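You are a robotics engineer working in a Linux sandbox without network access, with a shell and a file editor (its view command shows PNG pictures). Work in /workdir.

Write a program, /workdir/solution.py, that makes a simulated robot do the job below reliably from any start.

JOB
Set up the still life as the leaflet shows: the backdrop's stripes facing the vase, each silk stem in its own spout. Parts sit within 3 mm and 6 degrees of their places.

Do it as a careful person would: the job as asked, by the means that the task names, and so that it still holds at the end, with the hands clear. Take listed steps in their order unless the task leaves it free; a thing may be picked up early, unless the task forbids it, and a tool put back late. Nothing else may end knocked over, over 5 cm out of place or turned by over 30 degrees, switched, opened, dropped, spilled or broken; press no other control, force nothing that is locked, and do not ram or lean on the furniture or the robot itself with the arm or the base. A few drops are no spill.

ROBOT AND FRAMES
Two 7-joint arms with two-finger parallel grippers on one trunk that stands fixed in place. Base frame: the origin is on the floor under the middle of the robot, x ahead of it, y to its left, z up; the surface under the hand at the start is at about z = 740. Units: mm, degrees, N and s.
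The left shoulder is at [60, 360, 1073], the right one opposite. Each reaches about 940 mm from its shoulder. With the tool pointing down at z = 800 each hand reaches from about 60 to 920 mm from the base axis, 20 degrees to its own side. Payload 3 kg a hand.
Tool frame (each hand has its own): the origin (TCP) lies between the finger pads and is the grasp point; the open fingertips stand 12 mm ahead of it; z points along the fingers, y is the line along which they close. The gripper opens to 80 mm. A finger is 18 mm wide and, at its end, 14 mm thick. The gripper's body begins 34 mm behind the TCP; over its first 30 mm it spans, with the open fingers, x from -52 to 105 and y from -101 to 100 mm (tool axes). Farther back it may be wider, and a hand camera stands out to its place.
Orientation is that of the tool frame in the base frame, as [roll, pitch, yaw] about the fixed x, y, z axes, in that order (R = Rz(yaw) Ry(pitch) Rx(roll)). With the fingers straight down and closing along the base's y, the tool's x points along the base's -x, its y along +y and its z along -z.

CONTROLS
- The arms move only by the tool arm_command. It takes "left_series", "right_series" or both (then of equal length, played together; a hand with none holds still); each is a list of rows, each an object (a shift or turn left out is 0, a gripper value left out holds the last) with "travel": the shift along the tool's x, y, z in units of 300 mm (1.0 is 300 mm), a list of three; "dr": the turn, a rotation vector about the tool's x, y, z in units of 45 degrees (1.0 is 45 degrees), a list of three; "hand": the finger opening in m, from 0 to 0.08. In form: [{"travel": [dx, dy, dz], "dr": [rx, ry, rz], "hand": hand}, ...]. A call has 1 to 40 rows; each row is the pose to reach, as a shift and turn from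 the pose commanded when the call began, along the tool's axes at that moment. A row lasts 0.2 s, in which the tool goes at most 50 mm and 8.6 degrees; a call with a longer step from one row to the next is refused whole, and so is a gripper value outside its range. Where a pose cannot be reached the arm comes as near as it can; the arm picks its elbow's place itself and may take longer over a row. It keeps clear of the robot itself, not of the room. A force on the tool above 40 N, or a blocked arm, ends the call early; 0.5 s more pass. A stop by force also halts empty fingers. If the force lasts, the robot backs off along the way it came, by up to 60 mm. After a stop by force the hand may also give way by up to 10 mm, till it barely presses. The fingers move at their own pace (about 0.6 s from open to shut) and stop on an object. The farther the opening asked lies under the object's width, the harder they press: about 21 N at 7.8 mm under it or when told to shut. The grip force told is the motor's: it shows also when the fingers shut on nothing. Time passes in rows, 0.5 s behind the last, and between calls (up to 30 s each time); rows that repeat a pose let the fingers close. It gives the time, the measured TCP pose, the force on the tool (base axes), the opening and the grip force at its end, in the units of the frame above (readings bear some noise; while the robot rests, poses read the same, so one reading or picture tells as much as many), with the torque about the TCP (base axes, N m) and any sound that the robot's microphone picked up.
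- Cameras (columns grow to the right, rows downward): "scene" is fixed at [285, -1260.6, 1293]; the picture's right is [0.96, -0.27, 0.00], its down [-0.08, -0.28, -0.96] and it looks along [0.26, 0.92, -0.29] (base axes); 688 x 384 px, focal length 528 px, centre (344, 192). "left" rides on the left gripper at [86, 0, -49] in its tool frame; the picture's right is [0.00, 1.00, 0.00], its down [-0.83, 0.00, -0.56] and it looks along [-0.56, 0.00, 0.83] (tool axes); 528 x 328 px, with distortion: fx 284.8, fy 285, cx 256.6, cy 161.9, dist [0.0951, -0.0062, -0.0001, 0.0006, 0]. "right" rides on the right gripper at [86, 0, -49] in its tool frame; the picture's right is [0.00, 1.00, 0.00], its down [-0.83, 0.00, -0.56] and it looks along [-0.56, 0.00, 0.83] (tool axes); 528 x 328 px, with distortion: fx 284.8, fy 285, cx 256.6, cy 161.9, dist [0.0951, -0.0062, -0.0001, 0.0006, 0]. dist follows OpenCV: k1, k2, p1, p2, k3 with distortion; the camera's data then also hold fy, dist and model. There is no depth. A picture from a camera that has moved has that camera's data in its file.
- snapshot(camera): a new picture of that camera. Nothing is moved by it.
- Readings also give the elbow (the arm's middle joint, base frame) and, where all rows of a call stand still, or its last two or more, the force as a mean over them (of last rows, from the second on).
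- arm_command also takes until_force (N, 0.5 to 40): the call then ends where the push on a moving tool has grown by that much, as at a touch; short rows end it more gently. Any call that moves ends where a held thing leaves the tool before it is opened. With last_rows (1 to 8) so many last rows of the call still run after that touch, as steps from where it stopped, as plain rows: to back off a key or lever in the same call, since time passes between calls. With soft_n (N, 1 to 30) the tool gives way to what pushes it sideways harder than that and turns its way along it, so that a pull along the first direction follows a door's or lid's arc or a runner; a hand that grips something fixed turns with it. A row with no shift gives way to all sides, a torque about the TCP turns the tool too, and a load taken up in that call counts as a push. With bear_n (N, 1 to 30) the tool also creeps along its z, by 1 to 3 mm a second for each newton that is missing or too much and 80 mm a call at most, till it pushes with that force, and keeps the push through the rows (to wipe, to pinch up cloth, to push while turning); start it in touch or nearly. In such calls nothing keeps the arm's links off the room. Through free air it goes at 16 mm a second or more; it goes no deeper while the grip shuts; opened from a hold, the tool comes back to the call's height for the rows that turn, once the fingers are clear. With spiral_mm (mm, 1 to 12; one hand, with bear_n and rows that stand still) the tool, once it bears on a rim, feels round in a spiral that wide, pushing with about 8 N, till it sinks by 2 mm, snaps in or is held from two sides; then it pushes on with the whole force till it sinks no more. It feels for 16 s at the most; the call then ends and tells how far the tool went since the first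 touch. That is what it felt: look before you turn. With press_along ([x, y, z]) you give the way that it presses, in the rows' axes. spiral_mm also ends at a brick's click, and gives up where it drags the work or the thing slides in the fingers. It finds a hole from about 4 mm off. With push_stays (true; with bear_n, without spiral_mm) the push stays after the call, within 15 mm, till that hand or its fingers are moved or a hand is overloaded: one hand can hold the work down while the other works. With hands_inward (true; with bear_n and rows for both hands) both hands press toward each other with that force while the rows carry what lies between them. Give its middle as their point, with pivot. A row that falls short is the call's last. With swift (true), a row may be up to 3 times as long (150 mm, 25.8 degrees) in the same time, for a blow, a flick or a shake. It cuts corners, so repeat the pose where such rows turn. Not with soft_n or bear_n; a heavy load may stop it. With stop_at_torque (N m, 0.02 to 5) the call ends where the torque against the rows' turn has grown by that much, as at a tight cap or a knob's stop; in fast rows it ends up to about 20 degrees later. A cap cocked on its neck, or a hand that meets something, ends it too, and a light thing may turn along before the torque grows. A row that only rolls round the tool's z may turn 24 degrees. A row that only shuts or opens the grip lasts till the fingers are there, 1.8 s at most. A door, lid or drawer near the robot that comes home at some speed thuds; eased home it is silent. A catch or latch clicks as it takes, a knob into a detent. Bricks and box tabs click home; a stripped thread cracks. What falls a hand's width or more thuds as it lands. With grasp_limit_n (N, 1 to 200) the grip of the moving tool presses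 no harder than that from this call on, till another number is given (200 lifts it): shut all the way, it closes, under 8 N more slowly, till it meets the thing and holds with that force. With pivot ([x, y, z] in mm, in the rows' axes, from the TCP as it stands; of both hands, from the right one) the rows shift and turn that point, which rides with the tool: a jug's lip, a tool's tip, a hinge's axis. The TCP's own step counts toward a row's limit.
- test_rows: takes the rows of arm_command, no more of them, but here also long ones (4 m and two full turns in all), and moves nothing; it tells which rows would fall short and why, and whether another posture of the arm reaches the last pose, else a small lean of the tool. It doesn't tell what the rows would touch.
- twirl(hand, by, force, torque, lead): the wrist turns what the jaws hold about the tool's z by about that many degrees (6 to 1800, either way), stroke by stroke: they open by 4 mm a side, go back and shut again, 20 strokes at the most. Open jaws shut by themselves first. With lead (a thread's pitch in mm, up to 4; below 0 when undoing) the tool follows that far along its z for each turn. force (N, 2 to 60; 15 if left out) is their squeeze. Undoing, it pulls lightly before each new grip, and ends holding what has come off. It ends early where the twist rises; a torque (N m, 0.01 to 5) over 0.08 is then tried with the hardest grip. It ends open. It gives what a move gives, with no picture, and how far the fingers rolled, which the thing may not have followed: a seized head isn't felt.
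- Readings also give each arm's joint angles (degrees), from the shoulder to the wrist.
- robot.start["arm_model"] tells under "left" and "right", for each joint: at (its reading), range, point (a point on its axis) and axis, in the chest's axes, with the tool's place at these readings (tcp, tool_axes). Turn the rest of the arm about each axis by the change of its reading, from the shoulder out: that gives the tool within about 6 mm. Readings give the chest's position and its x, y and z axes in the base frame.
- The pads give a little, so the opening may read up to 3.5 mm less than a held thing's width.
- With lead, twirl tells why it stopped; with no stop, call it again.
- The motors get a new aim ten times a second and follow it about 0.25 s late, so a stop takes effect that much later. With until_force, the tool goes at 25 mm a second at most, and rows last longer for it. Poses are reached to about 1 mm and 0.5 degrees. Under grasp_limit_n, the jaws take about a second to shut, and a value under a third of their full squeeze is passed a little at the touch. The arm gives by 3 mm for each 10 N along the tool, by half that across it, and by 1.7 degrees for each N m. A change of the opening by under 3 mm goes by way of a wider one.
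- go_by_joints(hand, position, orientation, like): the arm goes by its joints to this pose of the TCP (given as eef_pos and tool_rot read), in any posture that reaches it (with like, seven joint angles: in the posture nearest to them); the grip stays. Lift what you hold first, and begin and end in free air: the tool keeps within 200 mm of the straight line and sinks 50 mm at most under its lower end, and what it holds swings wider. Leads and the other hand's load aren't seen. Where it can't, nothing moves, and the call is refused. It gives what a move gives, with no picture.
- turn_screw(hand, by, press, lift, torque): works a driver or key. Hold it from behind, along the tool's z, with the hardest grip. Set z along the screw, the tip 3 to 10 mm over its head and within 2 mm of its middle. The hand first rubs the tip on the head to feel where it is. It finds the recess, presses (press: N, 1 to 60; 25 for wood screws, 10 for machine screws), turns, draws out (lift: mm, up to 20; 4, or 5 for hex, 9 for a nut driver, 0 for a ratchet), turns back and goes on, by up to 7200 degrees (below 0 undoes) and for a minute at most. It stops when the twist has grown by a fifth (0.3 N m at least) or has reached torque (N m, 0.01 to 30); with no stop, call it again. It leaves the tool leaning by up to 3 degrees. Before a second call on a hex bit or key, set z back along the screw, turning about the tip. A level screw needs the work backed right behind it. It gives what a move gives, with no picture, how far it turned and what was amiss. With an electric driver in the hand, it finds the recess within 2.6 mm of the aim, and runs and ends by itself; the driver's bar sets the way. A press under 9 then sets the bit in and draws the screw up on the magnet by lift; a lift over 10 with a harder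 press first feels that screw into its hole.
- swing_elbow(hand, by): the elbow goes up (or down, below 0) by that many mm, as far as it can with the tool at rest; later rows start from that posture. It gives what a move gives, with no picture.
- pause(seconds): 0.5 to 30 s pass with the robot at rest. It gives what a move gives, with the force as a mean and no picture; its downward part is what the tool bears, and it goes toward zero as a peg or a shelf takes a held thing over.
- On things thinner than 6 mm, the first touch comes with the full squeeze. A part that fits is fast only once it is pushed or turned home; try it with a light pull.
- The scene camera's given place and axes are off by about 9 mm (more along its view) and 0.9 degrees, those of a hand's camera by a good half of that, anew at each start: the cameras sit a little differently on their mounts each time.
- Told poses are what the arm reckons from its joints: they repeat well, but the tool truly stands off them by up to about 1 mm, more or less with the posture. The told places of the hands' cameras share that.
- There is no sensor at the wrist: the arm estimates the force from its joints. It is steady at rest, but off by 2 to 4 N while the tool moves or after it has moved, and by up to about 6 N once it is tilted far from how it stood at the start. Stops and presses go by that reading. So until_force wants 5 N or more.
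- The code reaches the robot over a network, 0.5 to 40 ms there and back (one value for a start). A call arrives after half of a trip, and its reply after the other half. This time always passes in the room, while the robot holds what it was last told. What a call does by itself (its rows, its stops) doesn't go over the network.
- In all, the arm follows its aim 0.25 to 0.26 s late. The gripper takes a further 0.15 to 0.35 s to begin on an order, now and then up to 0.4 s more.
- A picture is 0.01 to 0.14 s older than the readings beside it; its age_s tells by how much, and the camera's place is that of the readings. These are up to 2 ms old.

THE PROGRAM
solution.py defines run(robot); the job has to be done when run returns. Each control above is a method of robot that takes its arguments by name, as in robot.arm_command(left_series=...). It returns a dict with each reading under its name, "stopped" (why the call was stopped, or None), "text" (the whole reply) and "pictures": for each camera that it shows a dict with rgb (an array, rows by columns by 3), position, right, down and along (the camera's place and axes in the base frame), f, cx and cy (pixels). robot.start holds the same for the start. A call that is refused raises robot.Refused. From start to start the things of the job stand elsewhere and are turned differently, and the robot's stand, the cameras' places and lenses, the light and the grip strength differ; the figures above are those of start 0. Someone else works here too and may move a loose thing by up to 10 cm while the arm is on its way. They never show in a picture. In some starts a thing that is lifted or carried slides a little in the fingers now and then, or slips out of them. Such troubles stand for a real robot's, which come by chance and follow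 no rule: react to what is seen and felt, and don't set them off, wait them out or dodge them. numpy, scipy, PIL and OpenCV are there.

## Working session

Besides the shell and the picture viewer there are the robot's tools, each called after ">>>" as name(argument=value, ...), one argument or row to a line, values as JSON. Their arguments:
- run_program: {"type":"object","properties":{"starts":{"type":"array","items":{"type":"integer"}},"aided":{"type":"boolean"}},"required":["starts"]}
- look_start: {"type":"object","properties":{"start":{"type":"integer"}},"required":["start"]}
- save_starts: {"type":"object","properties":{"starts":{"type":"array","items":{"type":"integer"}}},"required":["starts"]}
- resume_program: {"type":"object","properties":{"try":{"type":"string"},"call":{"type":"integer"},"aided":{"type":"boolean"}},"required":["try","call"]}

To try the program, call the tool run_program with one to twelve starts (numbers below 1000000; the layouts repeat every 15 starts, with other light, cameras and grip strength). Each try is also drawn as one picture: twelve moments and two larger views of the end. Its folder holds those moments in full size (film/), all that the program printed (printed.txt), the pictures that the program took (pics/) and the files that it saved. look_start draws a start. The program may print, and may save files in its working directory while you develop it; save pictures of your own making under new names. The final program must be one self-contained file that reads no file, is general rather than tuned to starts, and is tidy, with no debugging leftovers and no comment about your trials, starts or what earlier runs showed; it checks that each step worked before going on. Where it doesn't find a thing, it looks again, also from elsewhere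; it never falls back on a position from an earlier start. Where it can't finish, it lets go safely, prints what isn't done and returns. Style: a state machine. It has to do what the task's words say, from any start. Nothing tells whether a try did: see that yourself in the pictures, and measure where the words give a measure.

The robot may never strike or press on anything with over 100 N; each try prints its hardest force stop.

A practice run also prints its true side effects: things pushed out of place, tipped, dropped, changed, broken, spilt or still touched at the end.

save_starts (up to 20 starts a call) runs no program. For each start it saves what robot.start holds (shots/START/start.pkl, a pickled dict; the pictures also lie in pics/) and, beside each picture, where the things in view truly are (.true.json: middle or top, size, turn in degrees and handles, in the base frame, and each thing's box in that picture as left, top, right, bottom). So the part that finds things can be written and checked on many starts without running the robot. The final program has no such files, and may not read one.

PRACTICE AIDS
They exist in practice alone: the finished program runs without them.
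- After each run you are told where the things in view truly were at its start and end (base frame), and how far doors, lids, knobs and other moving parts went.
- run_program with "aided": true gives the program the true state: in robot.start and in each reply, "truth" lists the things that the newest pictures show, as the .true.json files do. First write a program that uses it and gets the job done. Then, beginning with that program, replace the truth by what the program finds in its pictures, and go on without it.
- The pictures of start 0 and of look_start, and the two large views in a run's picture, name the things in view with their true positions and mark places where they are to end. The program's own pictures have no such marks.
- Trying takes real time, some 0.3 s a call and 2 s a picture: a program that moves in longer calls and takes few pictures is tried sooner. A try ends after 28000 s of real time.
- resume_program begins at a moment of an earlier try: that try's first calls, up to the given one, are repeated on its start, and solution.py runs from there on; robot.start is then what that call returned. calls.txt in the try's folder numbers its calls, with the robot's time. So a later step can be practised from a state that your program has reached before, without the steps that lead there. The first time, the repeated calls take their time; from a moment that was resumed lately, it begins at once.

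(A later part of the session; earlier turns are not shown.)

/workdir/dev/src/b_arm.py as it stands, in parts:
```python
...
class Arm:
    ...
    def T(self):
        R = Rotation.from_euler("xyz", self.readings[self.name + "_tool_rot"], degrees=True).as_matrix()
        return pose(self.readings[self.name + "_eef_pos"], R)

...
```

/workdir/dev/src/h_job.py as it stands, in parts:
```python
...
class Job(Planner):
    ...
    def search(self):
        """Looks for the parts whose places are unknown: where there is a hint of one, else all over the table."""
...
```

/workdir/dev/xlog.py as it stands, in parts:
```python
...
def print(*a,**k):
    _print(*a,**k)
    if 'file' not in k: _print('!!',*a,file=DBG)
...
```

```bash
cd /workdir/dev; time python3 t10.py 0 1 2 3 4 5 6 7 8 9 10 11 12 13 14 2>&1 | python3 -c "
import sys,re
for l in sys.stdin:
    p=l.split('|'); print(p[0], [x.strip() for x in p if 'backdrop' in x], 'FAIL' if 'FAIL' in l or 'None' in l else '', len(p), p[-1].strip()[:40])"
```

```text
0  ['backdrop l 48 0s']  10 fern l 92 o11 s65 b24 0s
1  ['backdrop l 72 0s']  11 fern l 92 o11 s65 b24 0s
2  ['backdrop l 101 0s']  10 fern l 90 o11 s65 b24 0s
3  ['backdrop l 49 0s']  11 fern l 94 o11 s65 b24 0s
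4  ['backdrop l 52 4s']  9 fern l 102 o11 s65 b24 0s
5  ['backdrop l 91 0s']  10 fern l 96 o11 s65 b24 0s
6  ['backdrop l 58 3s']  9 fern l 96 o11 s65 b24 0s
7  ['backdrop l 47 0s']  10 fern l 93 o11 s65 b24 0s
8  ['backdrop r 76 4s']  10 fern l 105 o11 s65 b24 0s
9  ['backdrop l 170 1s']  11 fern l 281 o11 s66 b-0 0s
10  ['backdrop r 79 1s']  9 fern l 111 o11 s65 b24 0s
11  ['backdrop l 60 0s']  10 fern l 93 o11 s65 b24 0s
12  ['backdrop l 106 1s']  11 fern l 106 o11 s65 b24 0s
13  ['backdrop l 96 0s']  9 fern l 100 o11 s65 b24 0s
14  ['backdrop l 50 0s']  11 fern l 97 o11 s65 b24 0s
real	1m7.433s
user	1m48.744s
sys	0m0.210s
```

>>> run_program(
  starts=[465,466,467,468,469,470,471,472,473,474,477,478],
  aided=true,
)

```text
start 465: the program ran to its end; ended at 931 s after 613 calls; force stops 0; side effects: none; picture: runs/040_start465/film.png
truly, at the start (base frame, mm): striped backdrop middle [605.0, 315.0, 877.0], turned 0.0 degrees; flat vase middle [483.0, -76.0, 796.0], turned 134.0 degrees; five spout lid middle [530.0, -335.0, 776.0], turned -21.0 degrees; silk fern middle [665.0, 200.0, 835.0], turned -90.0 degrees; silk daisy middle [433.0, 67.0, 754.0], turned 86.0 degrees; silk rose middle [448.0, 132.0, 759.0], turned 4.0 degrees; silk poppy middle [823.0, 125.0, 753.0], turned 149.0 degrees; silk leaf sprig middle [544.0, 200.0, 834.0], turned -90.0 degrees
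truly, at the end (base frame, mm): striped backdrop middle [710.0, -24.0, 893.0], turned -90.0 degrees; flat vase middle [633.0, -23.0, 812.0], turned 90.0 degrees; five spout lid middle [633.0, -24.0, 871.0], turned 90.0 degrees; silk fern middle [633.0, 54.0, 928.0], turned -87.0 degrees; silk daisy middle [633.0, 18.0, 935.0], turned 104.0 degrees; silk rose middle [629.0, -22.0, 934.0], turned 3.0 degrees; silk poppy middle [634.0, -66.0, 938.0], turned 126.0 degrees; silk leaf sprig middle [633.0, -100.0, 927.0], turned -86.0 degrees
The still life is set up.
stage [654.79 -24.6  768.  ] calls 613 real 952

start 466: the program ran to its end; ended at 905 s after 594 calls; force stops 0; side effects: none; picture: runs/040_start466/film.png
truly, at the start (base frame, mm): striped backdrop middle [605.0, 265.0, 877.0], turned 0.0 degrees; flat vase middle [675.0, -320.0, 796.0], turned 78.0 degrees; five spout lid middle [463.0, -157.0, 776.0], turned -139.0 degrees; silk fern middle [665.0, 150.0, 835.0], turned -90.0 degrees; silk daisy middle [452.0, 45.0, 761.0], turned -65.0 degrees; silk rose middle [474.0, 87.0, 759.0], turned 101.0 degrees; silk poppy middle [606.0, -89.0, 778.0], turned -12.0 degrees; silk leaf sprig middle [544.0, 150.0, 834.0], turned -90.0 degrees; still life stage middle [655.0, -75.0, 771.0], turned -90.0 degrees; still life board middle [605.0, -75.0, 766.0], turned -90.0 degrees
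truly, at the end (base frame, mm): striped backdrop middle [713.0, -74.0, 893.0], turned -90.0 degrees; flat vase middle [633.0, -76.0, 812.0], turned 89.0 degrees; five spout lid middle [634.0, -76.0, 871.0], turned -91.0 degrees; silk fern middle [635.0, 1.0, 928.0], turned -92.0 degrees; silk daisy middle [635.0, -35.0, 935.0], turned -160.0 degrees; silk rose middle [629.0, -77.0, 934.0], turned -8.0 degrees; silk poppy middle [632.0, -119.0, 937.0], turned 0.0 degrees; silk leaf sprig middle [632.0, -152.0, 926.0], turned -87.0 degrees
The still life is set up.
stage [654.63 -74.98 768.  ] calls 594 real 930

start 467: the program ran to its end; ended at 1131 s after 735 calls; force stops 0; side effects: none; picture: runs/040_start467/film.png
truly, at the start (base frame, mm): striped backdrop middle [705.0, 365.0, 877.0], turned 0.0 degrees; flat vase middle [769.0, -263.0, 796.0], turned 178.0 degrees; five spout lid middle [544.0, -181.0, 776.0], turned -120.0 degrees; silk fern middle [765.0, 250.0, 835.0], turned -90.0 degrees; silk daisy middle [569.0, 177.0, 759.0], turned -36.0 degrees; silk rose middle [587.0, 4.0, 765.0], turned -140.0 degrees; silk poppy middle [587.0, 74.0, 758.0], turned -179.0 degrees; silk leaf sprig middle [644.0, 250.0, 834.0], turned -90.0 degrees; still life stage middle [755.0, 25.0, 771.0], turned -90.0 degrees; still life board middle [705.0, 25.0, 766.0], turned -90.0 degrees
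truly, at the end (base frame, mm): striped backdrop middle [813.0, 24.0, 893.0], turned -90.0 degrees; flat vase middle [733.0, 24.0, 812.0], turned 88.0 degrees; five spout lid middle [732.0, 24.0, 871.0], turned 90.0 degrees; silk fern middle [734.0, 101.0, 928.0], turned -91.0 degrees; silk daisy middle [733.0, 65.0, 936.0], turned -178.0 degrees; silk rose middle [734.0, 21.0, 934.0], turned -9.0 degrees; silk poppy middle [732.0, -19.0, 937.0], turned -2.0 degrees; silk leaf sprig middle [732.0, -52.0, 926.0], turned -87.0 degrees
grasp: the lid does not come along: stopped in row 6 (right hand): the held thing left the tool; the commanded pose is now the measured one
the lid is not where it should be
The still life is set up.
stage [754.65  25.11 768.  ] calls 735 real 1105

start 468: the program ran to its end; ended at 1310 s after 887 calls; force stops 0; side effects: none; picture: runs/040_start468/film.png
truly, at the start (base frame, mm): striped backdrop middle [605.0, 365.0, 877.0], turned 0.0 degrees; flat vase middle [651.0, -301.0, 796.0], turned 97.0 degrees; five spout lid middle [488.0, -308.0, 776.0], turned -138.0 degrees; silk fern middle [665.0, 250.0, 835.0], turned -90.0 degrees; silk daisy middle [432.0, 173.0, 754.0], turned 110.0 degrees; silk rose middle [783.0, 209.0, 757.0], turned -31.0 degrees; silk poppy middle [610.0, 288.0, 766.0], turned -63.0 degrees; silk leaf sprig middle [544.0, 250.0, 834.0], turned -90.0 degrees; still life stage middle [655.0, 25.0, 771.0], turned -90.0 degrees; flower leaflet middle [912.0, -243.0, 873.0], turned -91.0 degrees; still life board middle [605.0, 25.0, 766.0], turned -90.0 degrees
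truly, at the end (base frame, mm): striped backdrop middle [711.0, 25.0, 893.0], turned -90.0 degrees; flat vase middle [633.0, 27.0, 812.0], turned 91.0 degrees; five spout lid middle [633.0, 27.0, 871.0], turned 89.0 degrees; silk fern middle [634.0, 104.0, 928.0], turned -89.0 degrees; silk daisy middle [633.0, 68.0, 935.0], turned 104.0 degrees; silk rose middle [631.0, 28.0, 934.0], turned 159.0 degrees; silk poppy middle [634.0, -16.0, 938.0], turned 84.0 degrees; silk leaf sprig middle [632.0, -49.0, 926.0], turned -88.0 degrees
grasp: the poppy does not come along: stopped in row 3 (left hand): the held thing left the tool; the commanded pose is now the measured one
carry: the poppy has slipped out
the poppy is not where it should be
recover: the left arm was stopped on its way: stopped (left hand): the held thing left the tool; the commanded pose is now the measured one
The still life is set up.
stage [654.26  25.57 768.03] calls 887 real 1338

start 469: the program ran to its end; ended at 886 s after 577 calls; force stops 0; side effects: none; picture: runs/040_start469/film.png
truly, at the start (base frame, mm): striped backdrop middle [605.0, 415.0, 877.0], turned 0.0 degrees; flat vase middle [476.0, -116.0, 796.0], turned 132.0 degrees; five spout lid middle [499.0, -245.0, 776.0], turned -159.0 degrees; silk fern middle [665.0, 300.0, 835.0], turned -90.0 degrees; silk daisy middle [686.0, 497.0, 753.0], turned 89.0 degrees; silk rose middle [474.0, 199.0, 759.0], turned 107.0 degrees; silk poppy middle [754.0, 367.0, 759.0], turned -171.0 degrees; silk leaf sprig middle [544.0, 300.0, 834.0], turned -90.0 degrees; still life stage middle [655.0, 75.0, 771.0], turned -90.0 degrees; still life board middle [605.0, 75.0, 766.0], turned -90.0 degrees
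truly, at the end (base frame, mm): striped backdrop middle [713.0, 75.0, 893.0], turned -90.0 degrees; flat vase middle [633.0, 76.0, 812.0], turned 90.0 degrees; five spout lid middle [633.0, 76.0, 871.0], turned 91.0 degrees; silk fern middle [632.0, 153.0, 928.0], turned -86.0 degrees; silk daisy middle [632.0, 118.0, 935.0], turned 15.0 degrees; silk rose middle [635.0, 73.0, 934.0], turned 9.0 degrees; silk poppy middle [633.0, 34.0, 937.0], turned 5.0 degrees; silk leaf sprig middle [634.0, 0.0, 926.0], turned -86.0 degrees
the poppy has turned in the fingers
the poppy is not where it should be
the sprig is not where it should be
The still life is set up.
stage [654.93  75.61 767.99] calls 577 real 947

start 470: the program ran to its end; ended at 860 s after 562 calls; force stops 0; side effects: none; picture: runs/040_start470/film.png
truly, at the start (base frame, mm): striped backdrop middle [655.0, 265.0, 877.0], turned 0.0 degrees; flat vase middle [504.0, -232.0, 796.0], turned 19.0 degrees; five spout lid middle [469.0, -123.0, 771.0], turned -68.0 degrees; silk fern middle [715.0, 150.0, 835.0], turned -90.0 degrees; silk daisy middle [487.0, 6.0, 759.0], turned 179.0 degrees; silk rose middle [581.0, 0.0, 765.0], turned 71.0 degrees; silk poppy middle [848.0, -22.0, 759.0], turned -12.0 degrees; silk leaf sprig middle [594.0, 150.0, 834.0], turned -90.0 degrees; still life stage middle [705.0, -75.0, 771.0], turned -90.0 degrees; still life board middle [655.0, -75.0, 766.0], turned -90.0 degrees
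truly, at the end (base frame, mm): striped backdrop middle [763.0, -74.0, 893.0], turned -90.0 degrees; flat vase middle [683.0, -76.0, 812.0], turned 91.0 degrees; five spout lid middle [683.0, -76.0, 871.0], turned 91.0 degrees; silk fern middle [681.0, 1.0, 928.0], turned -88.0 degrees; silk daisy middle [683.0, -35.0, 935.0], turned -156.0 degrees; silk rose middle [682.0, -73.0, 934.0], turned 7.0 degrees; silk poppy middle [685.0, -118.0, 938.0], turned 120.0 degrees; silk leaf sprig middle [684.0, -152.0, 927.0], turned -89.0 degrees
the sprig is not where it should be
The still life is set up.
stage [703.89 -75.13 768.  ] calls 562 real 888

start 471: the program ran to its end; ended at 792 s after 509 calls; force stops 0; side effects: none; picture: runs/040_start471/film.png
truly, at the start (base frame, mm): striped backdrop middle [555.0, 415.0, 877.0], turned 0.0 degrees; flat vase middle [613.0, -291.0, 796.0], turned 86.0 degrees; five spout lid middle [432.0, -243.0, 776.0], turned -118.0 degrees; silk fern middle [615.0, 300.0, 835.0], turned -90.0 degrees; silk daisy middle [397.0, 97.0, 759.0], turned -47.0 degrees; silk rose middle [647.0, 371.0, 819.0], turned -174.0 degrees; silk poppy middle [389.0, 143.0, 759.0], turned 60.0 degrees; silk leaf sprig middle [494.0, 300.0, 834.0], turned -90.0 degrees; still life stage middle [605.0, 75.0, 771.0], turned -90.0 degrees; still life board middle [555.0, 75.0, 766.0], turned -90.0 degrees; flower leaflet middle [881.0, -176.0, 873.0], turned -91.0 degrees
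truly, at the end (base frame, mm): striped backdrop middle [663.0, 75.0, 893.0], turned -90.0 degrees; flat vase middle [582.0, 76.0, 812.0], turned 90.0 degrees; five spout lid middle [582.0, 76.0, 871.0], turned 92.0 degrees; silk fern middle [580.0, 153.0, 928.0], turned -89.0 degrees; silk daisy middle [581.0, 117.0, 935.0], turned -129.0 degrees; silk rose middle [579.0, 75.0, 934.0], turned 74.0 degrees; silk poppy middle [583.0, 33.0, 937.0], turned 23.0 degrees; silk leaf sprig middle [585.0, 0.0, 927.0], turned -86.0 degrees
The still life is set up.
stage [604.77  75.31 768.03] calls 509 real 859

start 472: the program ran to its end; ended at 944 s after 622 calls; force stops 0; side effects: none; picture: runs/040_start472/film.png
truly, at the start (base frame, mm): striped backdrop middle [605.0, 365.0, 877.0], turned 0.0 degrees; flat vase middle [508.0, -35.0, 796.0], turned 168.0 degrees; five spout lid middle [565.0, -283.0, 776.0], turned -55.0 degrees; silk fern middle [665.0, 250.0, 835.0], turned -90.0 degrees; silk daisy middle [521.0, 318.0, 826.0], turned -12.0 degrees; silk rose middle [529.0, 131.0, 765.0], turned 90.0 degrees; silk poppy middle [819.0, 161.0, 753.0], turned 42.0 degrees; silk leaf sprig middle [544.0, 250.0, 833.0], turned -93.0 degrees; still life stage middle [655.0, 25.0, 771.0], turned -90.0 degrees; still life board middle [605.0, 25.0, 766.0], turned -90.0 degrees; flower leaflet middle [937.0, -219.0, 873.0], turned -88.0 degrees
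truly, at the end (base frame, mm): striped backdrop middle [713.0, 25.0, 893.0], turned -90.0 degrees; flat vase middle [633.0, 24.0, 812.0], turned 89.0 degrees; five spout lid middle [634.0, 24.0, 871.0], turned 90.0 degrees; silk fern middle [634.0, 101.0, 928.0], turned -92.0 degrees; silk daisy middle [633.0, 65.0, 935.0], turned 18.0 degrees; silk rose middle [630.0, 20.0, 934.0], turned 12.0 degrees; silk poppy middle [635.0, -19.0, 938.0], turned 85.0 degrees; silk leaf sprig middle [634.0, -52.0, 927.0], turned -92.0 degrees
The still life is set up.
stage [654.65  24.96 768.02] calls 622 real 960

start 473: the program ran to its end; ended at 876 s after 575 calls; force stops 0; side effects: none; picture: runs/040_start473/film.png
truly, at the start (base frame, mm): striped backdrop middle [605.0, 215.0, 877.0], turned 0.0 degrees; flat vase middle [742.0, -362.0, 796.0], turned -121.0 degrees; five spout lid middle [797.0, -223.0, 768.0], turned 89.0 degrees; silk fern middle [665.0, 100.0, 835.0], turned -90.0 degrees; silk daisy middle [425.0, -26.0, 753.0], turned 94.0 degrees; silk rose middle [829.0, 158.0, 751.0], turned 61.0 degrees; silk poppy middle [528.0, -142.0, 772.0], turned 142.0 degrees; silk leaf sprig middle [544.0, 100.0, 834.0], turned -90.0 degrees; still life stage middle [655.0, -125.0, 771.0], turned -90.0 degrees; still life board middle [605.0, -125.0, 766.0], turned -90.0 degrees; flower leaflet middle [947.0, -366.0, 873.0], turned -85.0 degrees
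truly, at the end (base frame, mm): striped backdrop middle [713.0, -124.0, 893.0], turned -90.0 degrees; flat vase middle [633.0, -124.0, 812.0], turned -89.0 degrees; five spout lid middle [634.0, -125.0, 871.0], turned 91.0 degrees; silk fern middle [631.0, -48.0, 928.0], turned -88.0 degrees; silk daisy middle [633.0, -84.0, 935.0], turned 86.0 degrees; silk rose middle [639.0, -125.0, 934.0], turned 128.0 degrees; silk poppy middle [634.0, -168.0, 937.0], turned -5.0 degrees; silk leaf sprig middle [635.0, -201.0, 927.0], turned -89.0 degrees
The still life is set up.
stage [ 654.92 -124.69  768.02] calls 575 real 903

start 474: the program ran to its end; ended at 1099 s after 635 calls; force stops 0; side effects: none; picture: runs/040_start474/film.png
truly, at the start (base frame, mm): striped backdrop middle [705.0, 265.0, 877.0], turned 0.0 degrees; flat vase middle [624.0, -122.0, 796.0], turned 84.0 degrees; five spout lid middle [723.0, -298.0, 776.0], turned 142.0 degrees; silk fern middle [765.0, 150.0, 835.0], turned -90.0 degrees; silk daisy middle [555.0, -52.0, 762.0], turned -67.0 degrees; silk rose middle [887.0, 82.0, 758.0], turned 166.0 degrees; silk poppy middle [576.0, 57.0, 762.0], turned 7.0 degrees; silk leaf sprig middle [644.0, 150.0, 834.0], turned -90.0 degrees; still life board middle [705.0, -75.0, 766.0], turned -90.0 degrees
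truly, at the end (base frame, mm): striped backdrop middle [813.0, -74.0, 893.0], turned -90.0 degrees; flat vase middle [732.0, -74.0, 812.0], turned 91.0 degrees; five spout lid middle [732.0, -74.0, 871.0], turned 91.0 degrees; silk fern middle [605.0, -205.0, 754.0], turned 177.0 degrees; silk daisy middle [555.0, -52.0, 762.0], turned -68.0 degrees; silk rose middle [932.0, 56.0, 751.0], turned -40.0 degrees; silk poppy middle [576.0, 57.0, 762.0], turned 7.0 degrees; silk leaf sprig middle [644.0, 150.0, 834.0], turned -90.0 degrees
grasp: the backdrop does not come along: None
the backdrop is not where it should be
the vase is not where it should be
grasp: the rose does not come along: stopped in row 6 (left hand): the held thing left the tool; the commanded pose is now the measured one
the rose is not where it should be
no way is found to take the rose
the rose is not where it should be
no way is found to take the rose
the rose is not where it should be
no way is found to take the rose
the rose is not where it should be
no way is found to take the rose
the rose is not where it should be
no way is found to take the rose
the rose is not where it should be
no way is found to take the rose
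the rose is not where it should be
no way is found to take the rose
the rose is not where it should be
no way is found to take the rose
the rose is not where it should be
no way is found to take the rose
the rose is not where it should be
no way is found to take the rose
the rose is not where it should be
no way is found to take the rose
the rose is not where it should be
no way is found to take the rose
the rose is not where it should be
no way is found to take the rose
the rose is not where it should be
no way is found to take the rose
the rose is not where it should be
no way is found to take the rose
the rose is not where it should be
no way is found to take the rose
the rose is not where it should be
no way is found to take the rose
the rose is not where it should be
no way is found to take the rose
the rose is not where it should be
Not in place: rose, daisy, poppy, sprig, fern
stage [754.75 -75.93 767.94] calls 635 real 965

start 477: the program ran to its end; ended at 1054 s after 680 calls; force stops 0; side effects: none; picture: runs/040_start477/film.png
truly, at the start (base frame, mm): striped backdrop middle [705.0, 364.0, 877.0], turned 0.0 degrees; flat vase middle [725.0, -300.0, 796.0], turned 95.0 degrees; five spout lid middle [623.0, 14.0, 776.0], turned 71.0 degrees; silk fern middle [765.0, 250.0, 835.0], turned -90.0 degrees; silk daisy middle [831.0, 284.0, 759.0], turned 77.0 degrees; silk rose middle [576.0, 149.0, 759.0], turned 168.0 degrees; silk poppy middle [691.0, 400.0, 815.0], turned 36.0 degrees; silk leaf sprig middle [644.0, 250.0, 834.0], turned -90.0 degrees; still life stage middle [755.0, 25.0, 771.0], turned -90.0 degrees; still life board middle [705.0, 25.0, 766.0], turned -90.0 degrees
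truly, at the end (base frame, mm): striped backdrop middle [813.0, 26.0, 893.0], turned -90.0 degrees; flat vase middle [732.0, 25.0, 812.0], turned 89.0 degrees; five spout lid middle [733.0, 25.0, 871.0], turned 90.0 degrees; silk fern middle [733.0, 101.0, 928.0], turned -92.0 degrees; silk daisy middle [733.0, 66.0, 936.0], turned 150.0 degrees; silk rose middle [729.0, 24.0, 934.0], turned 11.0 degrees; silk poppy middle [733.0, -18.0, 938.0], turned 84.0 degrees; silk leaf sprig middle [732.0, -52.0, 927.0], turned -91.0 degrees
grasp: the poppy does not come along: stopped in row 6 (right hand): the held thing left the tool; the commanded pose is now the measured one
the poppy is not where it should be
The still life is set up.
stage [754.68  25.18 768.02] calls 680 real 1039

start 478: the program ran to its end; ended at 1258 s after 834 calls; force stops 0; side effects: none; picture: runs/040_start478/film.png
truly, at the start (base frame, mm): striped backdrop middle [655.0, 315.0, 877.0], turned 0.0 degrees; flat vase middle [752.0, -376.0, 796.0], turned -151.0 degrees; five spout lid middle [582.0, -186.0, 776.0], turned -105.0 degrees; silk fern middle [715.0, 200.0, 835.0], turned -90.0 degrees; silk daisy middle [561.0, -33.0, 765.0], turned -141.0 degrees; silk rose middle [520.0, 113.0, 758.0], turned 104.0 degrees; silk poppy middle [661.0, 388.0, 753.0], turned -74.0 degrees; silk leaf sprig middle [594.0, 200.0, 834.0], turned -90.0 degrees; still life stage middle [705.0, -25.0, 771.0], turned -90.0 degrees; still life board middle [655.0, -25.0, 766.0], turned -90.0 degrees; flower leaflet middle [974.0, -290.0, 873.0], turned -88.0 degrees
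truly, at the end (base frame, mm): striped backdrop middle [763.0, -25.0, 893.0], turned -90.0 degrees; flat vase middle [683.0, -26.0, 812.0], turned -89.0 degrees; five spout lid middle [683.0, -26.0, 871.0], turned -88.0 degrees; silk fern middle [680.0, 51.0, 928.0], turned -89.0 degrees; silk daisy middle [681.0, 15.0, 936.0], turned 121.0 degrees; silk rose middle [682.0, -23.0, 934.0], turned 5.0 degrees; silk poppy middle [684.0, -68.0, 938.0], turned 134.0 degrees; silk leaf sprig middle [686.0, -102.0, 927.0], turned -89.0 degrees
align: the fern does not come in line
The still life is set up.
stage [705.85 -24.59 768.03] calls 834 real 1296
```

```bash
cd /workdir/dev; for r in 040_start465 040_start468 039_start450; do echo == $r; grep -n "MOVED striped\|place backdrop\|true striped\|^review\|^finish\|cmd.* T\[ *5[0-9]\.\|cmd.* T\[ *6[0-9]\.\|backdrop_seated" ../runs/$r/debug.txt | sed 's/  */ /g; s/rows[0-9]* //; s/F\[[^]]*\]//; s/v\[.*met\[[^]]*\]//' | cut -c1-140 | tail -22; done; ls ../runs/040_start465 | grep -v pkl; head -c 600 ../runs/040_start465/calls.txt
```

```text
== 040_start465
117: . #138 cmd left op44.2  T[ 60.2 0.6 125. ] yaw-90 B[ 57.7 1. 175.8] yaw-90 
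124: . fit#42 backdrop_seated  d[-0.4 0.2 0.4] r[-0.1 1.1 0.1] [57. 0.8 0.5] z[ 0.02 -0. 1. ] y[-0. 1. 0.]
128: . fit#44 backdrop_seated  d[-0.3 0.1 0. ] r[0. 0.1 0. ] [56.7 1. 0.5] z[ 0.03 -0. 1. ] y[-0. 1. 0.]
132: . fit#46 backdrop_seated  d[-0.1 -0.1 -0. ] r[-0. 0. -0.] [56.7 0.9 0.5] z[ 0.03 -0. 1. ] y[-0. 1. 0.]
134: . place backdrop [56.7 0.9 0.5] z[ 0.03 -0. 1. ] y[-0. 1. 0.] [3.1 1.5]
135: . true striped backdrop [ 60.2 0.6 125. ] -90.0 1
139: . fit#47 backdrop_seated  d[-1.8 -0. -0. ] r[-0. 0.2 0. ] [54.8 0.9 0.5] z[ 0.03 -0. 1. ] y[-0. 1. 0.]
143: . fit#48 backdrop_seated  d[ 0.8 -0.6 0.3] r[-0. -0.2 -0.1] [55.7 0.3 0.9] z[ 0.02 -0. 1. ] y[-0. 1. 0.]
149: . #176 cmd right op2.9  T[ 57.2 0.6 125. ] yaw-90 B[ 57.5 -0.9 126.4] yaw-90 
150: . #178 cmd right op5.6  T[ 58.2 0.6 125. ] yaw-90 B[ 57.4 0.2 125.1] yaw-90 
151: . #180 cmd right op9.2  T[ 56.2 0.6 125. ] yaw-90 B[ 57.4 0.3 125.1] yaw-90 
152: . #182 cmd right op44.2  T[ 56.2 0.6 125. ] yaw-90 B[ 57.4 0.3 125.1] yaw-90 
153: . #184 cmd right op44.2  T[ 56.2 0.6 125. ] yaw-90 B[ 56.6 -0.8 176.4] yaw-90 
159: . fit#50 backdrop_seated  d[-0.8 1.8 0. ] r[ 0. -0.4 0.1] [56.5 1. 1.4] z[-0.01 -0. 1. ] y[-0. 1. 0.]
163: . fit#52 backdrop_seated  d[ 0.1 0.4 -1.4] r[ 0.1 0. -0.2] [56.7 1.4 0. ] z[-0.01 -0. 1. ] y[-0. 1. 0.]
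568:review #560 t837 r866 cpu66 
574: . fit#175 backdrop_seated  d[1.4 0.3 0.3] r[-0. -0.9 -0.4] [58. 1.7 0.4] z[-0.02 -0. 1. ] y[0.01 1. 0. ]
578: . fit#177 backdrop_seated  d[ 0. 0. -0.2] r[0. 0.1 0. ] [58.1 1.7 0.2] z[-0.02 -0. 1. ] y[0. 1. 0.]
582: . fit#179 backdrop_seated  d[-0.2 0. -0.1] r[-0. 0. 0.] [57.8 1.8 0.1] z[-0.02 -0. 1. ] y[0. 1. 0.]
617: . place backdrop [57.8 1.8 0.1] z[-0.02 -0. 1. ] y[0. 1. 0.] SEATED [2.2 1. ]
618: . true striped backdrop [ 55.2 0.6 125. ] -90.0 1
623:finish #611 t925 r949 cpu77 
== 040_start468
759: . #800 cmd right op44.4  T[ 54.7 0.4 125. ] yaw-90 B[ 57.5 -0.1 175.4] yaw-90 
765: . fit#241 backdrop_seated  d[ 0.6 1.3 -0.9] r[ 0.1 -1.5 -0.2] [58.6 1.4 -0.5] z[-0.03 -0. 1. ] y[0. 1. 0.]
769: . fit#243 backdrop_seated  d[-0. 0.2 0. ] r[ 0. -0. -0.] [58.6 1.6 -0.5] z[-0.03 -0. 1. ] y[0. 1. 0.]
773: . fit#245 backdrop_seated  d[-0.1 0.1 -0.1] r[0.1 0. 0.1] [58.4 1.7 -0.6] z[-0.03 -0. 1. ] y[0. 1. 0.]
775: . place backdrop [58.4 1.7 -0.6] z[-0.03 -0. 1. ] y[0. 1. 0.] [3.2 1.5]
776: . true striped backdrop [ 54.7 0.4 125. ] -90.0 2
780: . fit#246 backdrop_seated  d[ 0.1 -1.2 0.2] r[-0.3 -0.3 0.2] [58.5 0.5 -0.4] z[-0.03 0. 1. ] y[-0. 1. -0.]
784: . fit#247 backdrop_seated  d[0.3 0.4 0.2] r[-0. -0.1 -0.1] [58.8 0.9 -0.2] z[-0.03 0. 1. ] y[ 0. 1. -0.]
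790: . #845 cmd left op3.0  T[ 58.7 -0.6 125. ] yaw-90 B[ 58.1 0.9 125.2] yaw-90 
791: . #847 cmd left op5.5  T[ 58.7 -0.6 125. ] yaw-90 B[ 57.6 -0. 124.1] yaw-90 
792: . #849 cmd left op9.2  T[ 56.7 -0.6 125. ] yaw-90 B[ 57.6 -0. 124.1] yaw-90 
793: . #851 cmd left op44.4  T[ 56.7 -0.6 125. ] yaw-90 B[ 57.6 -0. 124.1] yaw-90 
794: . #853 cmd left op44.4  T[ 56.7 -0.6 125. ] yaw-90 B[ 58. 0.7 174.3] yaw-90 
800: . fit#249 backdrop_seated  d[-0. -1.1 0. ] r[-0.1 -1.1 0.1] [58.3 -0.1 0.2] z[-0.02 0. 1. ] y[-0. 1. -0.]
804: . fit#251 backdrop_seated  d[-0.3 0.6 -0.6] r[ 0.2 0.7 -0.3] [58. 0.5 -0.4] z[-0.01 -0. 1. ] y[0. 1. 0.]
806: . place backdrop [58. 0.5 -0.4] z[-0.01 -0. 1. ] y[0. 1. 0.] SEATED [1.1 0.5]
807: . true striped backdrop [ 56.7 -0.6 125. ] -90.0 1
808:review #873 t1284 r1309 cpu107 
814: . fit#253 backdrop_seated  d[-0.7 -1.5 0.6] r[-0.3 -0.3 0.7] [57.3 -1. 0.2] z[-0.01 0. 1. ] y[-0.01 1. -0. ]
843: . place backdrop [57.3 -1. 0.2] z[-0.01 0. 1. ] y[-0.01 1. -0. ] SEATED [1.7 1. ]
844: . true striped backdrop [ 56.7 -0.6 125. ] -90.0 1
845:finish #886 t1305 r1335 cpu111 
== 039_start450
128: . fit#44 backdrop_seated  d[-0.3 0.2 -0. ] r[ 0. 0.1 -0. ] [58.2 -0.7 -0. ] z[-0.02 -0. 1. ] y[-0.01 1. 0. ]
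132: . fit#46 backdrop_seated  d[-0.4 0.1 0. ] r[-0. 0.1 -0. ] [57.8 -0.6 -0. ] z[-0.01 -0. 1. ] y[-0.01 1. 0. ]
134: . place backdrop [57.8 -0.6 -0. ] z[-0.01 -0. 1. ] y[-0.01 1. 0. ] [1.9 0.9]
135: . true striped backdrop [ 56.6 -0.3 125. ] -90.0 1
139: . fit#47 backdrop_seated  d[-2.3 0.3 0.5] r[-0. 0.2 -0.2] [55.4 -0.3 0.4] z[-0.01 0. 1. ] y[-0. 1. -0.]
143: . fit#48 backdrop_seated  d[ 0.1 -0.2 0. ] r[0. 0. 0.] [55.6 -0.5 0.5] z[-0.01 0. 1. ] y[-0. 1. -0.]
149: . #180 cmd right op2.8  T[ 58.6 -0.3 125. ] yaw-90 B[ 57.9 -0.6 125.4] yaw-90 
150: . #182 cmd right op5.5  T[ 57.6 -0.3 125. ] yaw-90 B[ 57.7 -0.4 125.1] yaw-90 
151: . #184 cmd right op9.0  T[ 56.6 -0.3 125. ] yaw-90 B[ 57.7 -0.4 125. ] yaw-90 
152: . #186 cmd right op44.0  T[ 56.6 -0.3 125. ] yaw-90 B[ 57.7 -0.4 125. ] yaw-90 
153: . #188 cmd right op44.0  T[ 56.6 -0.3 125. ] yaw-90 B[ 57.5 -0.5 175.6] yaw-90 
159: . fit#50 backdrop_seated  d[-0.8 0.4 -0. ] r[ 0. -0.6 -0. ] [56.6 -0. 0.4] z[-0.01 -0. 1. ] y[0. 1. 0.]
161: . place backdrop [56.6 -0. 0.4] z[-0.01 -0. 1. ] y[0. 1. 0.] SEATED [0.9 0.4]
162: . true striped backdrop [ 56.6 -0.3 125. ] -90.0 1
237:review #271 t423 r448 cpu36 
243: . fit#71 backdrop_seated  d[ 0.8 0.3 -0.8] r[ 0.1 -0.4 -0.2] [57.4 0.2 -0.4] z[-0.01 -0. 1. ] y[0. 1. 0.]
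248: . place backdrop [57.4 0.2 -0.4] z[-0.01 -0. 1. ] y[0. 1. 0.] SEATED [1.7 0.8]
249: . true striped backdrop [ 56.6 -0.3 125. ] -90.0 1
653:review #632 t968 r1059 cpu73 
659: . fit#203 backdrop_seated  d[-0.6 -0.6 -0.6] r[ 0. -0.3 0.5] [56.8 -0.3 -1. ] z[-0.02 -0. 1. ] y[-0. 1. 0.]
664: . fit#205 backdrop_seated  d[0.6 1. 0.6] r[ 0.2 0.1 -0.6] [57.4 0.6 -0.4] z[-0.02 -0.01 1. ] y[0.01 1. 0.01]
688:finish #657 t1017 r1100 cpu79 
calls.txt
debug.txt
film
film.png
pics
printed.txt
solution.py
1 2.4 s go_by_joints
2 3.6 s go_by_joints
3 4.6 s pause
4 4.6 s snapshot
5 7.0 s go_by_joints
6 10.3 s go_by_joints
7 11.3 s pause
8 11.3 s snapshot
9 14.6 s go_by_joints
10 15.7 s pause
11 15.7 s snapshot
12 17.5 s go_by_joints
13 18.4 s go_by_joints
14 19.4 s pause
15 19.4 s snapshot
16 23.8 s go_by_joints
17 24.8 s pause
18 24.8 s snapshot
19 26.6 s go_by_joints
20 27.6 s pause
21 27.6 s snapshot
22 31.1 s go_by_joints
23 34.2 s go_by_joints
24 35.2 s pause
25 35.2 s snapshot
26 38.7 s go_by_joints
27 39.7 s pause
28 39.7 s snapshot
29 42.1 s go_by_joints
30 43.1 s pause
31 43.1 s snapshot
```

```bash
cd /workdir/runs; cat > /tmp/card.py <<'EOF'
import glob,re,sys
for d in sorted(glob.glob('03[89]_*')+glob.glob('04[0-9]_*')):
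    try: L=open(d+'/debug.txt').read().split('\n')
    except: continue
    out=[];cur=[];t=0;st='';name='';arm=''
    for l in L:
        m=re.match(r'(\w+) #\d+ t(\d+)(.*)',l)
        if m:
            st=m[1];t=int(m[2])
            if st=='fetch': name,arm=m[3].split()[2:4]
            if st=='leave' and name=='backdrop': out.append(f'| t{t}{arm[0]}')
            if st=='review': out.append('REV')
        if st=='leave' and name=='backdrop' and ' T[' in l:
            x=float(re.search(r' T\[\s*([-\d.]+)',l)[1]); out.append(f'{x-58:+.1f}')
        if 'MOVED striped' in l and out: out.append('M(t%d %+.1f)'%(t,float(re.search(r'-> \[\s*([-\d.]+)',l)[1])-58))
        if 'place backdrop' in l and out:
            out.append(('S' if 'SEATED' in l else 'n')+re.findall(r'\[\s*([\d.]+)',l)[-1])
        if 'true striped' in l and out: out.append('(%+.1f)'%(float(re.search(r'\[\s*([-\d.]+)',l)[1])-58))
    print(d[1:3],d[-3:],' '.join(out))
EOF
python3 /tmp/card.py | cut -c1-330
```

```text
38 407 | t163l +0.2 +0.2 +0.2 +0.2 +0.2 S1.1 (+0.2) REV S1. (+0.2)
38 408 | t190l +0.5 +0.5 +0.5 +0.5 +0.5 S0.5 (+0.5) REV S1.1 (+0.5)
38 410 | t222l +0.3 +0.3 +0.3 +0.3 +0.3 S0.8 (+0.3) REV S1. (+0.3)
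38 412 | t193l +0.1 +0.1 +2.1 +6.1 +6.1 n6.5 (+6.1) | t264l +0.1 +0.1 +2.1 +6.1 +6.1 n6.6 (+6.1) | t333l +0.1 +0.1 +0.1 +0.1 +0.1 S0.9 (+0.1) REV REV
38 413 | t248r +0.9 +0.9 +0.9 +0.9 +0.9 S0.7 (+0.9) REV
38 414 | t166l +0.0 -1.0 +0.0 +0.0 +0.0 S0.6 (+0.0) REV
38 416 | t205l +0.3 +0.3 +0.3 +0.3 +0.3 S0.4 (+0.3) REV S0.8 (+0.3)
38 417 | t262l -0.3 -0.3 +0.7 -0.3 -0.3 S0.6 (-0.3)
38 418 | t158l +0.4 +0.4 -1.6 -1.6 -1.6 n1.3 (-1.6) | t228l +0.4 +0.4 +0.4 +0.4 +0.4 REV
38 419 | t247l +0.1 +0.1 +2.1 +2.1 +2.1 n2.7 (+2.1) | t314r +0.1 +0.1 +1.1 +5.1 +5.1 n6.1 (+5.1) | t375r +0.1 +0.1 +0.1 +0.1 +0.1 REV S1. (+0.1)
38 429 | t159l +0.3 +0.3 +0.3 +0.3 +0.3 S0.4 (+0.3) REV
38 432 | t238l +0.2 +0.2 +0.2 +0.2 +0.2 S0.8 (+0.2) REV
39 303 | t196l +0.0 +0.0 +2.0 +2.0 +2.0 n2.9 (+2.0) | t267l +0.0 +0.0 +2.0 -5.0 -5.0 | t338l +0.0 +0.0 +0.0 +0.0 +0.0 REV
39 307 | t204l -0.4 +0.6 +1.6 +1.6 +1.6 n2.3 (+1.6) | t272r -0.4 -0.4 +1.6 +1.6 +1.6 n3. (+1.6) | t333r -0.4 -1.4 -2.4 -2.4 -2.4 | t393r -0.4 -0.4 -0.4 -0.4 -0.4 REV
39 412 | t208l -1.0 -2.0 +0.0 +0.0 +0.0 S0.7 (+0.0) REV
39 414 | t178l +0.1 +0.1 +0.1 +0.1 +0.1 S0.4 (+0.1)
39 416 | t225l +0.3 +0.3 +2.3 +2.3 +2.3 n2.6 (+2.3) | t296l +0.3 +0.3 +0.3 +0.3 +0.3 S1. (+0.3) REV
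39 417 | t239l +0.6 -0.4 -0.4 -0.4 -0.4 S0.7 (-0.4) REV
39 418 | t164l +0.3 +0.3 -0.7 -4.7 -4.7 n4.8 (-4.7) M(t233 +6.3) n5. (+6.3) | t305l +0.3 +1.3 +0.3 +0.3 +0.3 S0.9 (+0.3) REV S0.9 (+0.3)
39 450 | t216l -0.4 -0.4 -1.4 -1.4 -1.4 n1.9 (-1.4) | t282r +0.6 -0.4 -1.4 -1.4 -1.4 S0.9 (-1.4) REV S1.7 (-1.4) REV
39 452 | t166l +0.0 +0.0 +0.0 +0.0 +0.0 S0.6 (+0.0) REV
39 455 | t230l +0.1 -0.9 -1.9 -0.9 -0.9 S0.7 (-0.9) REV S0.3 (-0.9)
39 459 | t165l +0.1 +0.1 +1.1 +0.1 +0.1 S0.8 (+0.1) REV
39 461 | t206l +0.1 +0.1 +2.1 +6.1 +6.1 n6.5 (+6.1) | t276l +0.1 +0.1 +0.1 +0.1 +0.1 S0.8 (+0.1) REV
40 465 | t208l +0.2 +1.2 +2.2 +2.2 +2.2 n3.1 (+2.2) | t269r -0.8 +0.2 -1.8 -1.8 -1.8 REV S2.2 (-2.8)
40 466 | t162l +0.4 -0.6 -1.6 -1.6 -1.6 n1.6 (-1.6) | t230r +0.4 +0.4 +0.4 +0.4 +0.4 REV
40 467 | t164l +0.4 +1.4 +2.4 +2.4 +2.4 n2.9 (+2.4) | t234l +0.4 +0.4 +2.4 +2.4 +2.4 n2.6 (+2.4) | t305l +0.4 +0.4 +0.4 +0.4 +0.4 REV REV
40 468 | t196l -0.3 -0.3 -1.3 -1.3 -1.3 n1.5 (-1.3) | t262r +0.7 +0.7 -1.3 -1.3 -1.3 M(t724 -3.3) M(t991 -5.3) REV n5.5 (-5.3) | t1176r +0.7 -0.3 -1.3 -3.3 -3.3 n3.2 (-3.3) | t1249l +0.7 +0.7 -1.3 -1.3 -1.3 S1.1 (-1.3) REV S1.7 (-1.3)
40 469 | t167l +0.1 +0.1 +0.1 +0.1 +0.1 S0.3 (+0.1) REV
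40 470 | t231l +1.1 +1.1 +1.1 +1.1 +1.1 S0.7 (+1.1) REV S1.4 (+1.1)
40 471 | t173l +0.2 +0.2 +0.2 +0.2 +0.2 S0.4 (+0.2) REV
40 472 | t207l +1.4 +0.4 +1.4 +2.4 +2.4 n3.4 (+2.4) | t272r +0.4 +0.4 +0.4 +0.4 +0.4 n1.5 (+0.4) | t336l +0.4 +0.4 +0.4 +0.4 +0.4 S1.2 (+0.4) REV
40 473 | t204r +0.1 +0.1 -1.9 +2.1 +2.1 n2.6 (+2.1) | t265r +0.1 +0.1 +0.1 +0.1 +0.1 S1.1 (+0.1) REV
40 474 | t225l +0.2 +0.2 +0.2 +0.2 +0.2 S1. (+0.2)
40 477 | t240l +1.3 +0.3 +2.3 +2.3 +2.3 n2.9 (+2.3) | t313l +0.3 +0.3 +0.3 +0.3 +0.3 S0.6 (+0.3) REV S1.6 (+0.3)
40 478 | t162l -0.9 -0.9 +1.1 +4.1 +4.1 n5.7 (+4.1) | t232l -0.9 +0.1 +1.1 +1.1 +1.1 n2.4 (+1.1) | t304l +0.1 +0.1 +1.1 +1.1 +1.1 | t373l +0.1 +0.1 +1.1 +2.1 +2.1 n2.6 (+2.1) | t444l -0.9 -0.9 +0.1 -0.9 -0.9 S0.9 (-0.9) REV REV
```

```bash
cd /workdir/dev; cat vv.py; grep -n "^check\|^align\|view" ../runs/040_start465/debug.txt | sed -n '26,50p' | cut -c1-90
```

```text
# vv.py RUN scale cols n n n...  plain views
from dv import *
import sys
ims=[cv2.resize(load(f'/workdir/runs/{sys.argv[1]}/v{int(n):03}.pkl')['raw'][:,:,::-1].copy(),None,fx=float(sys.argv[2]),fy=float(sys.argv[2])) for n in sys.argv[4:]]
c=int(sys.argv[3]); ims+=[ims[0]*0]*(-len(ims)%c)
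cv2.imwrite('/tmp/o.png',np.concatenate([np.concatenate(ims[k:k+c],1) for k in range(0,len(ims),c)]))
75:  . view 25 left az125 el41 eye [ 68. 159. 348.]
76:  . view 26 left az51 el40 eye [-189.  178.  351.]
81:  . view 27 left az1 el56 eye [-130.  273.  315.]
93:align #111 t179 r183 cpu16 
94:  . view 28 right az30 el25 eye [-184. -136.  208.]
95:  . view 29 right az-20 el25 eye [-204.   95.  209.]
96:  . view 30 left az-90 el54 eye [ 64.  89. 348.]
101:  . view 31 right az-20 el25 eye [-204.   95.  209.]
102:  . view 32 left az-89 el54 eye [ 63.  87. 308.]
118:check #138 t215 r234 cpu20 
119:  . view 33 left az-89 el56 eye [ 63.  82. 329.]
120:  . view 34 right az-20 el25 eye [-203.   95.  209.]
122:  . view 35 right az30 el25 eye [-185. -135.  208.]
125:  . view 36 left az-30 el25 eye [-175.  139.  210.]
126:  . view 37 left az21 el25 eye [-199.  -87.  209.]
129:  . view 38 right az30 el25 eye [-184. -135.  209.]
130:  . view 39 right az-20 el25 eye [-203.   97.  209.]
137:  . view 40 right az-25 el40 eye [-139.   94.  367.]
138:  . view 41 right az25 el20 eye [-184. -110.  282.]
142:  . view 42 right az90 el56 eye [-11. -87. 332.]
154:check #184 t277 r293 cpu24 
155:  . view 43 right az90 el56 eye [ 55. -88. 331.]
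156:  . view 44 left az-29 el25 eye [-176.  138.  209.]
157:  . view 45 left az21 el25 eye [-200.  -88.  209.]
160:  . view 46 left az21 el25 eye [-202.  -88.  210.]
```

```bash
cd /workdir/dev; python3 vv.py 040_start465 0.9 2 32 33 43 44
```

```text
(no output)
```

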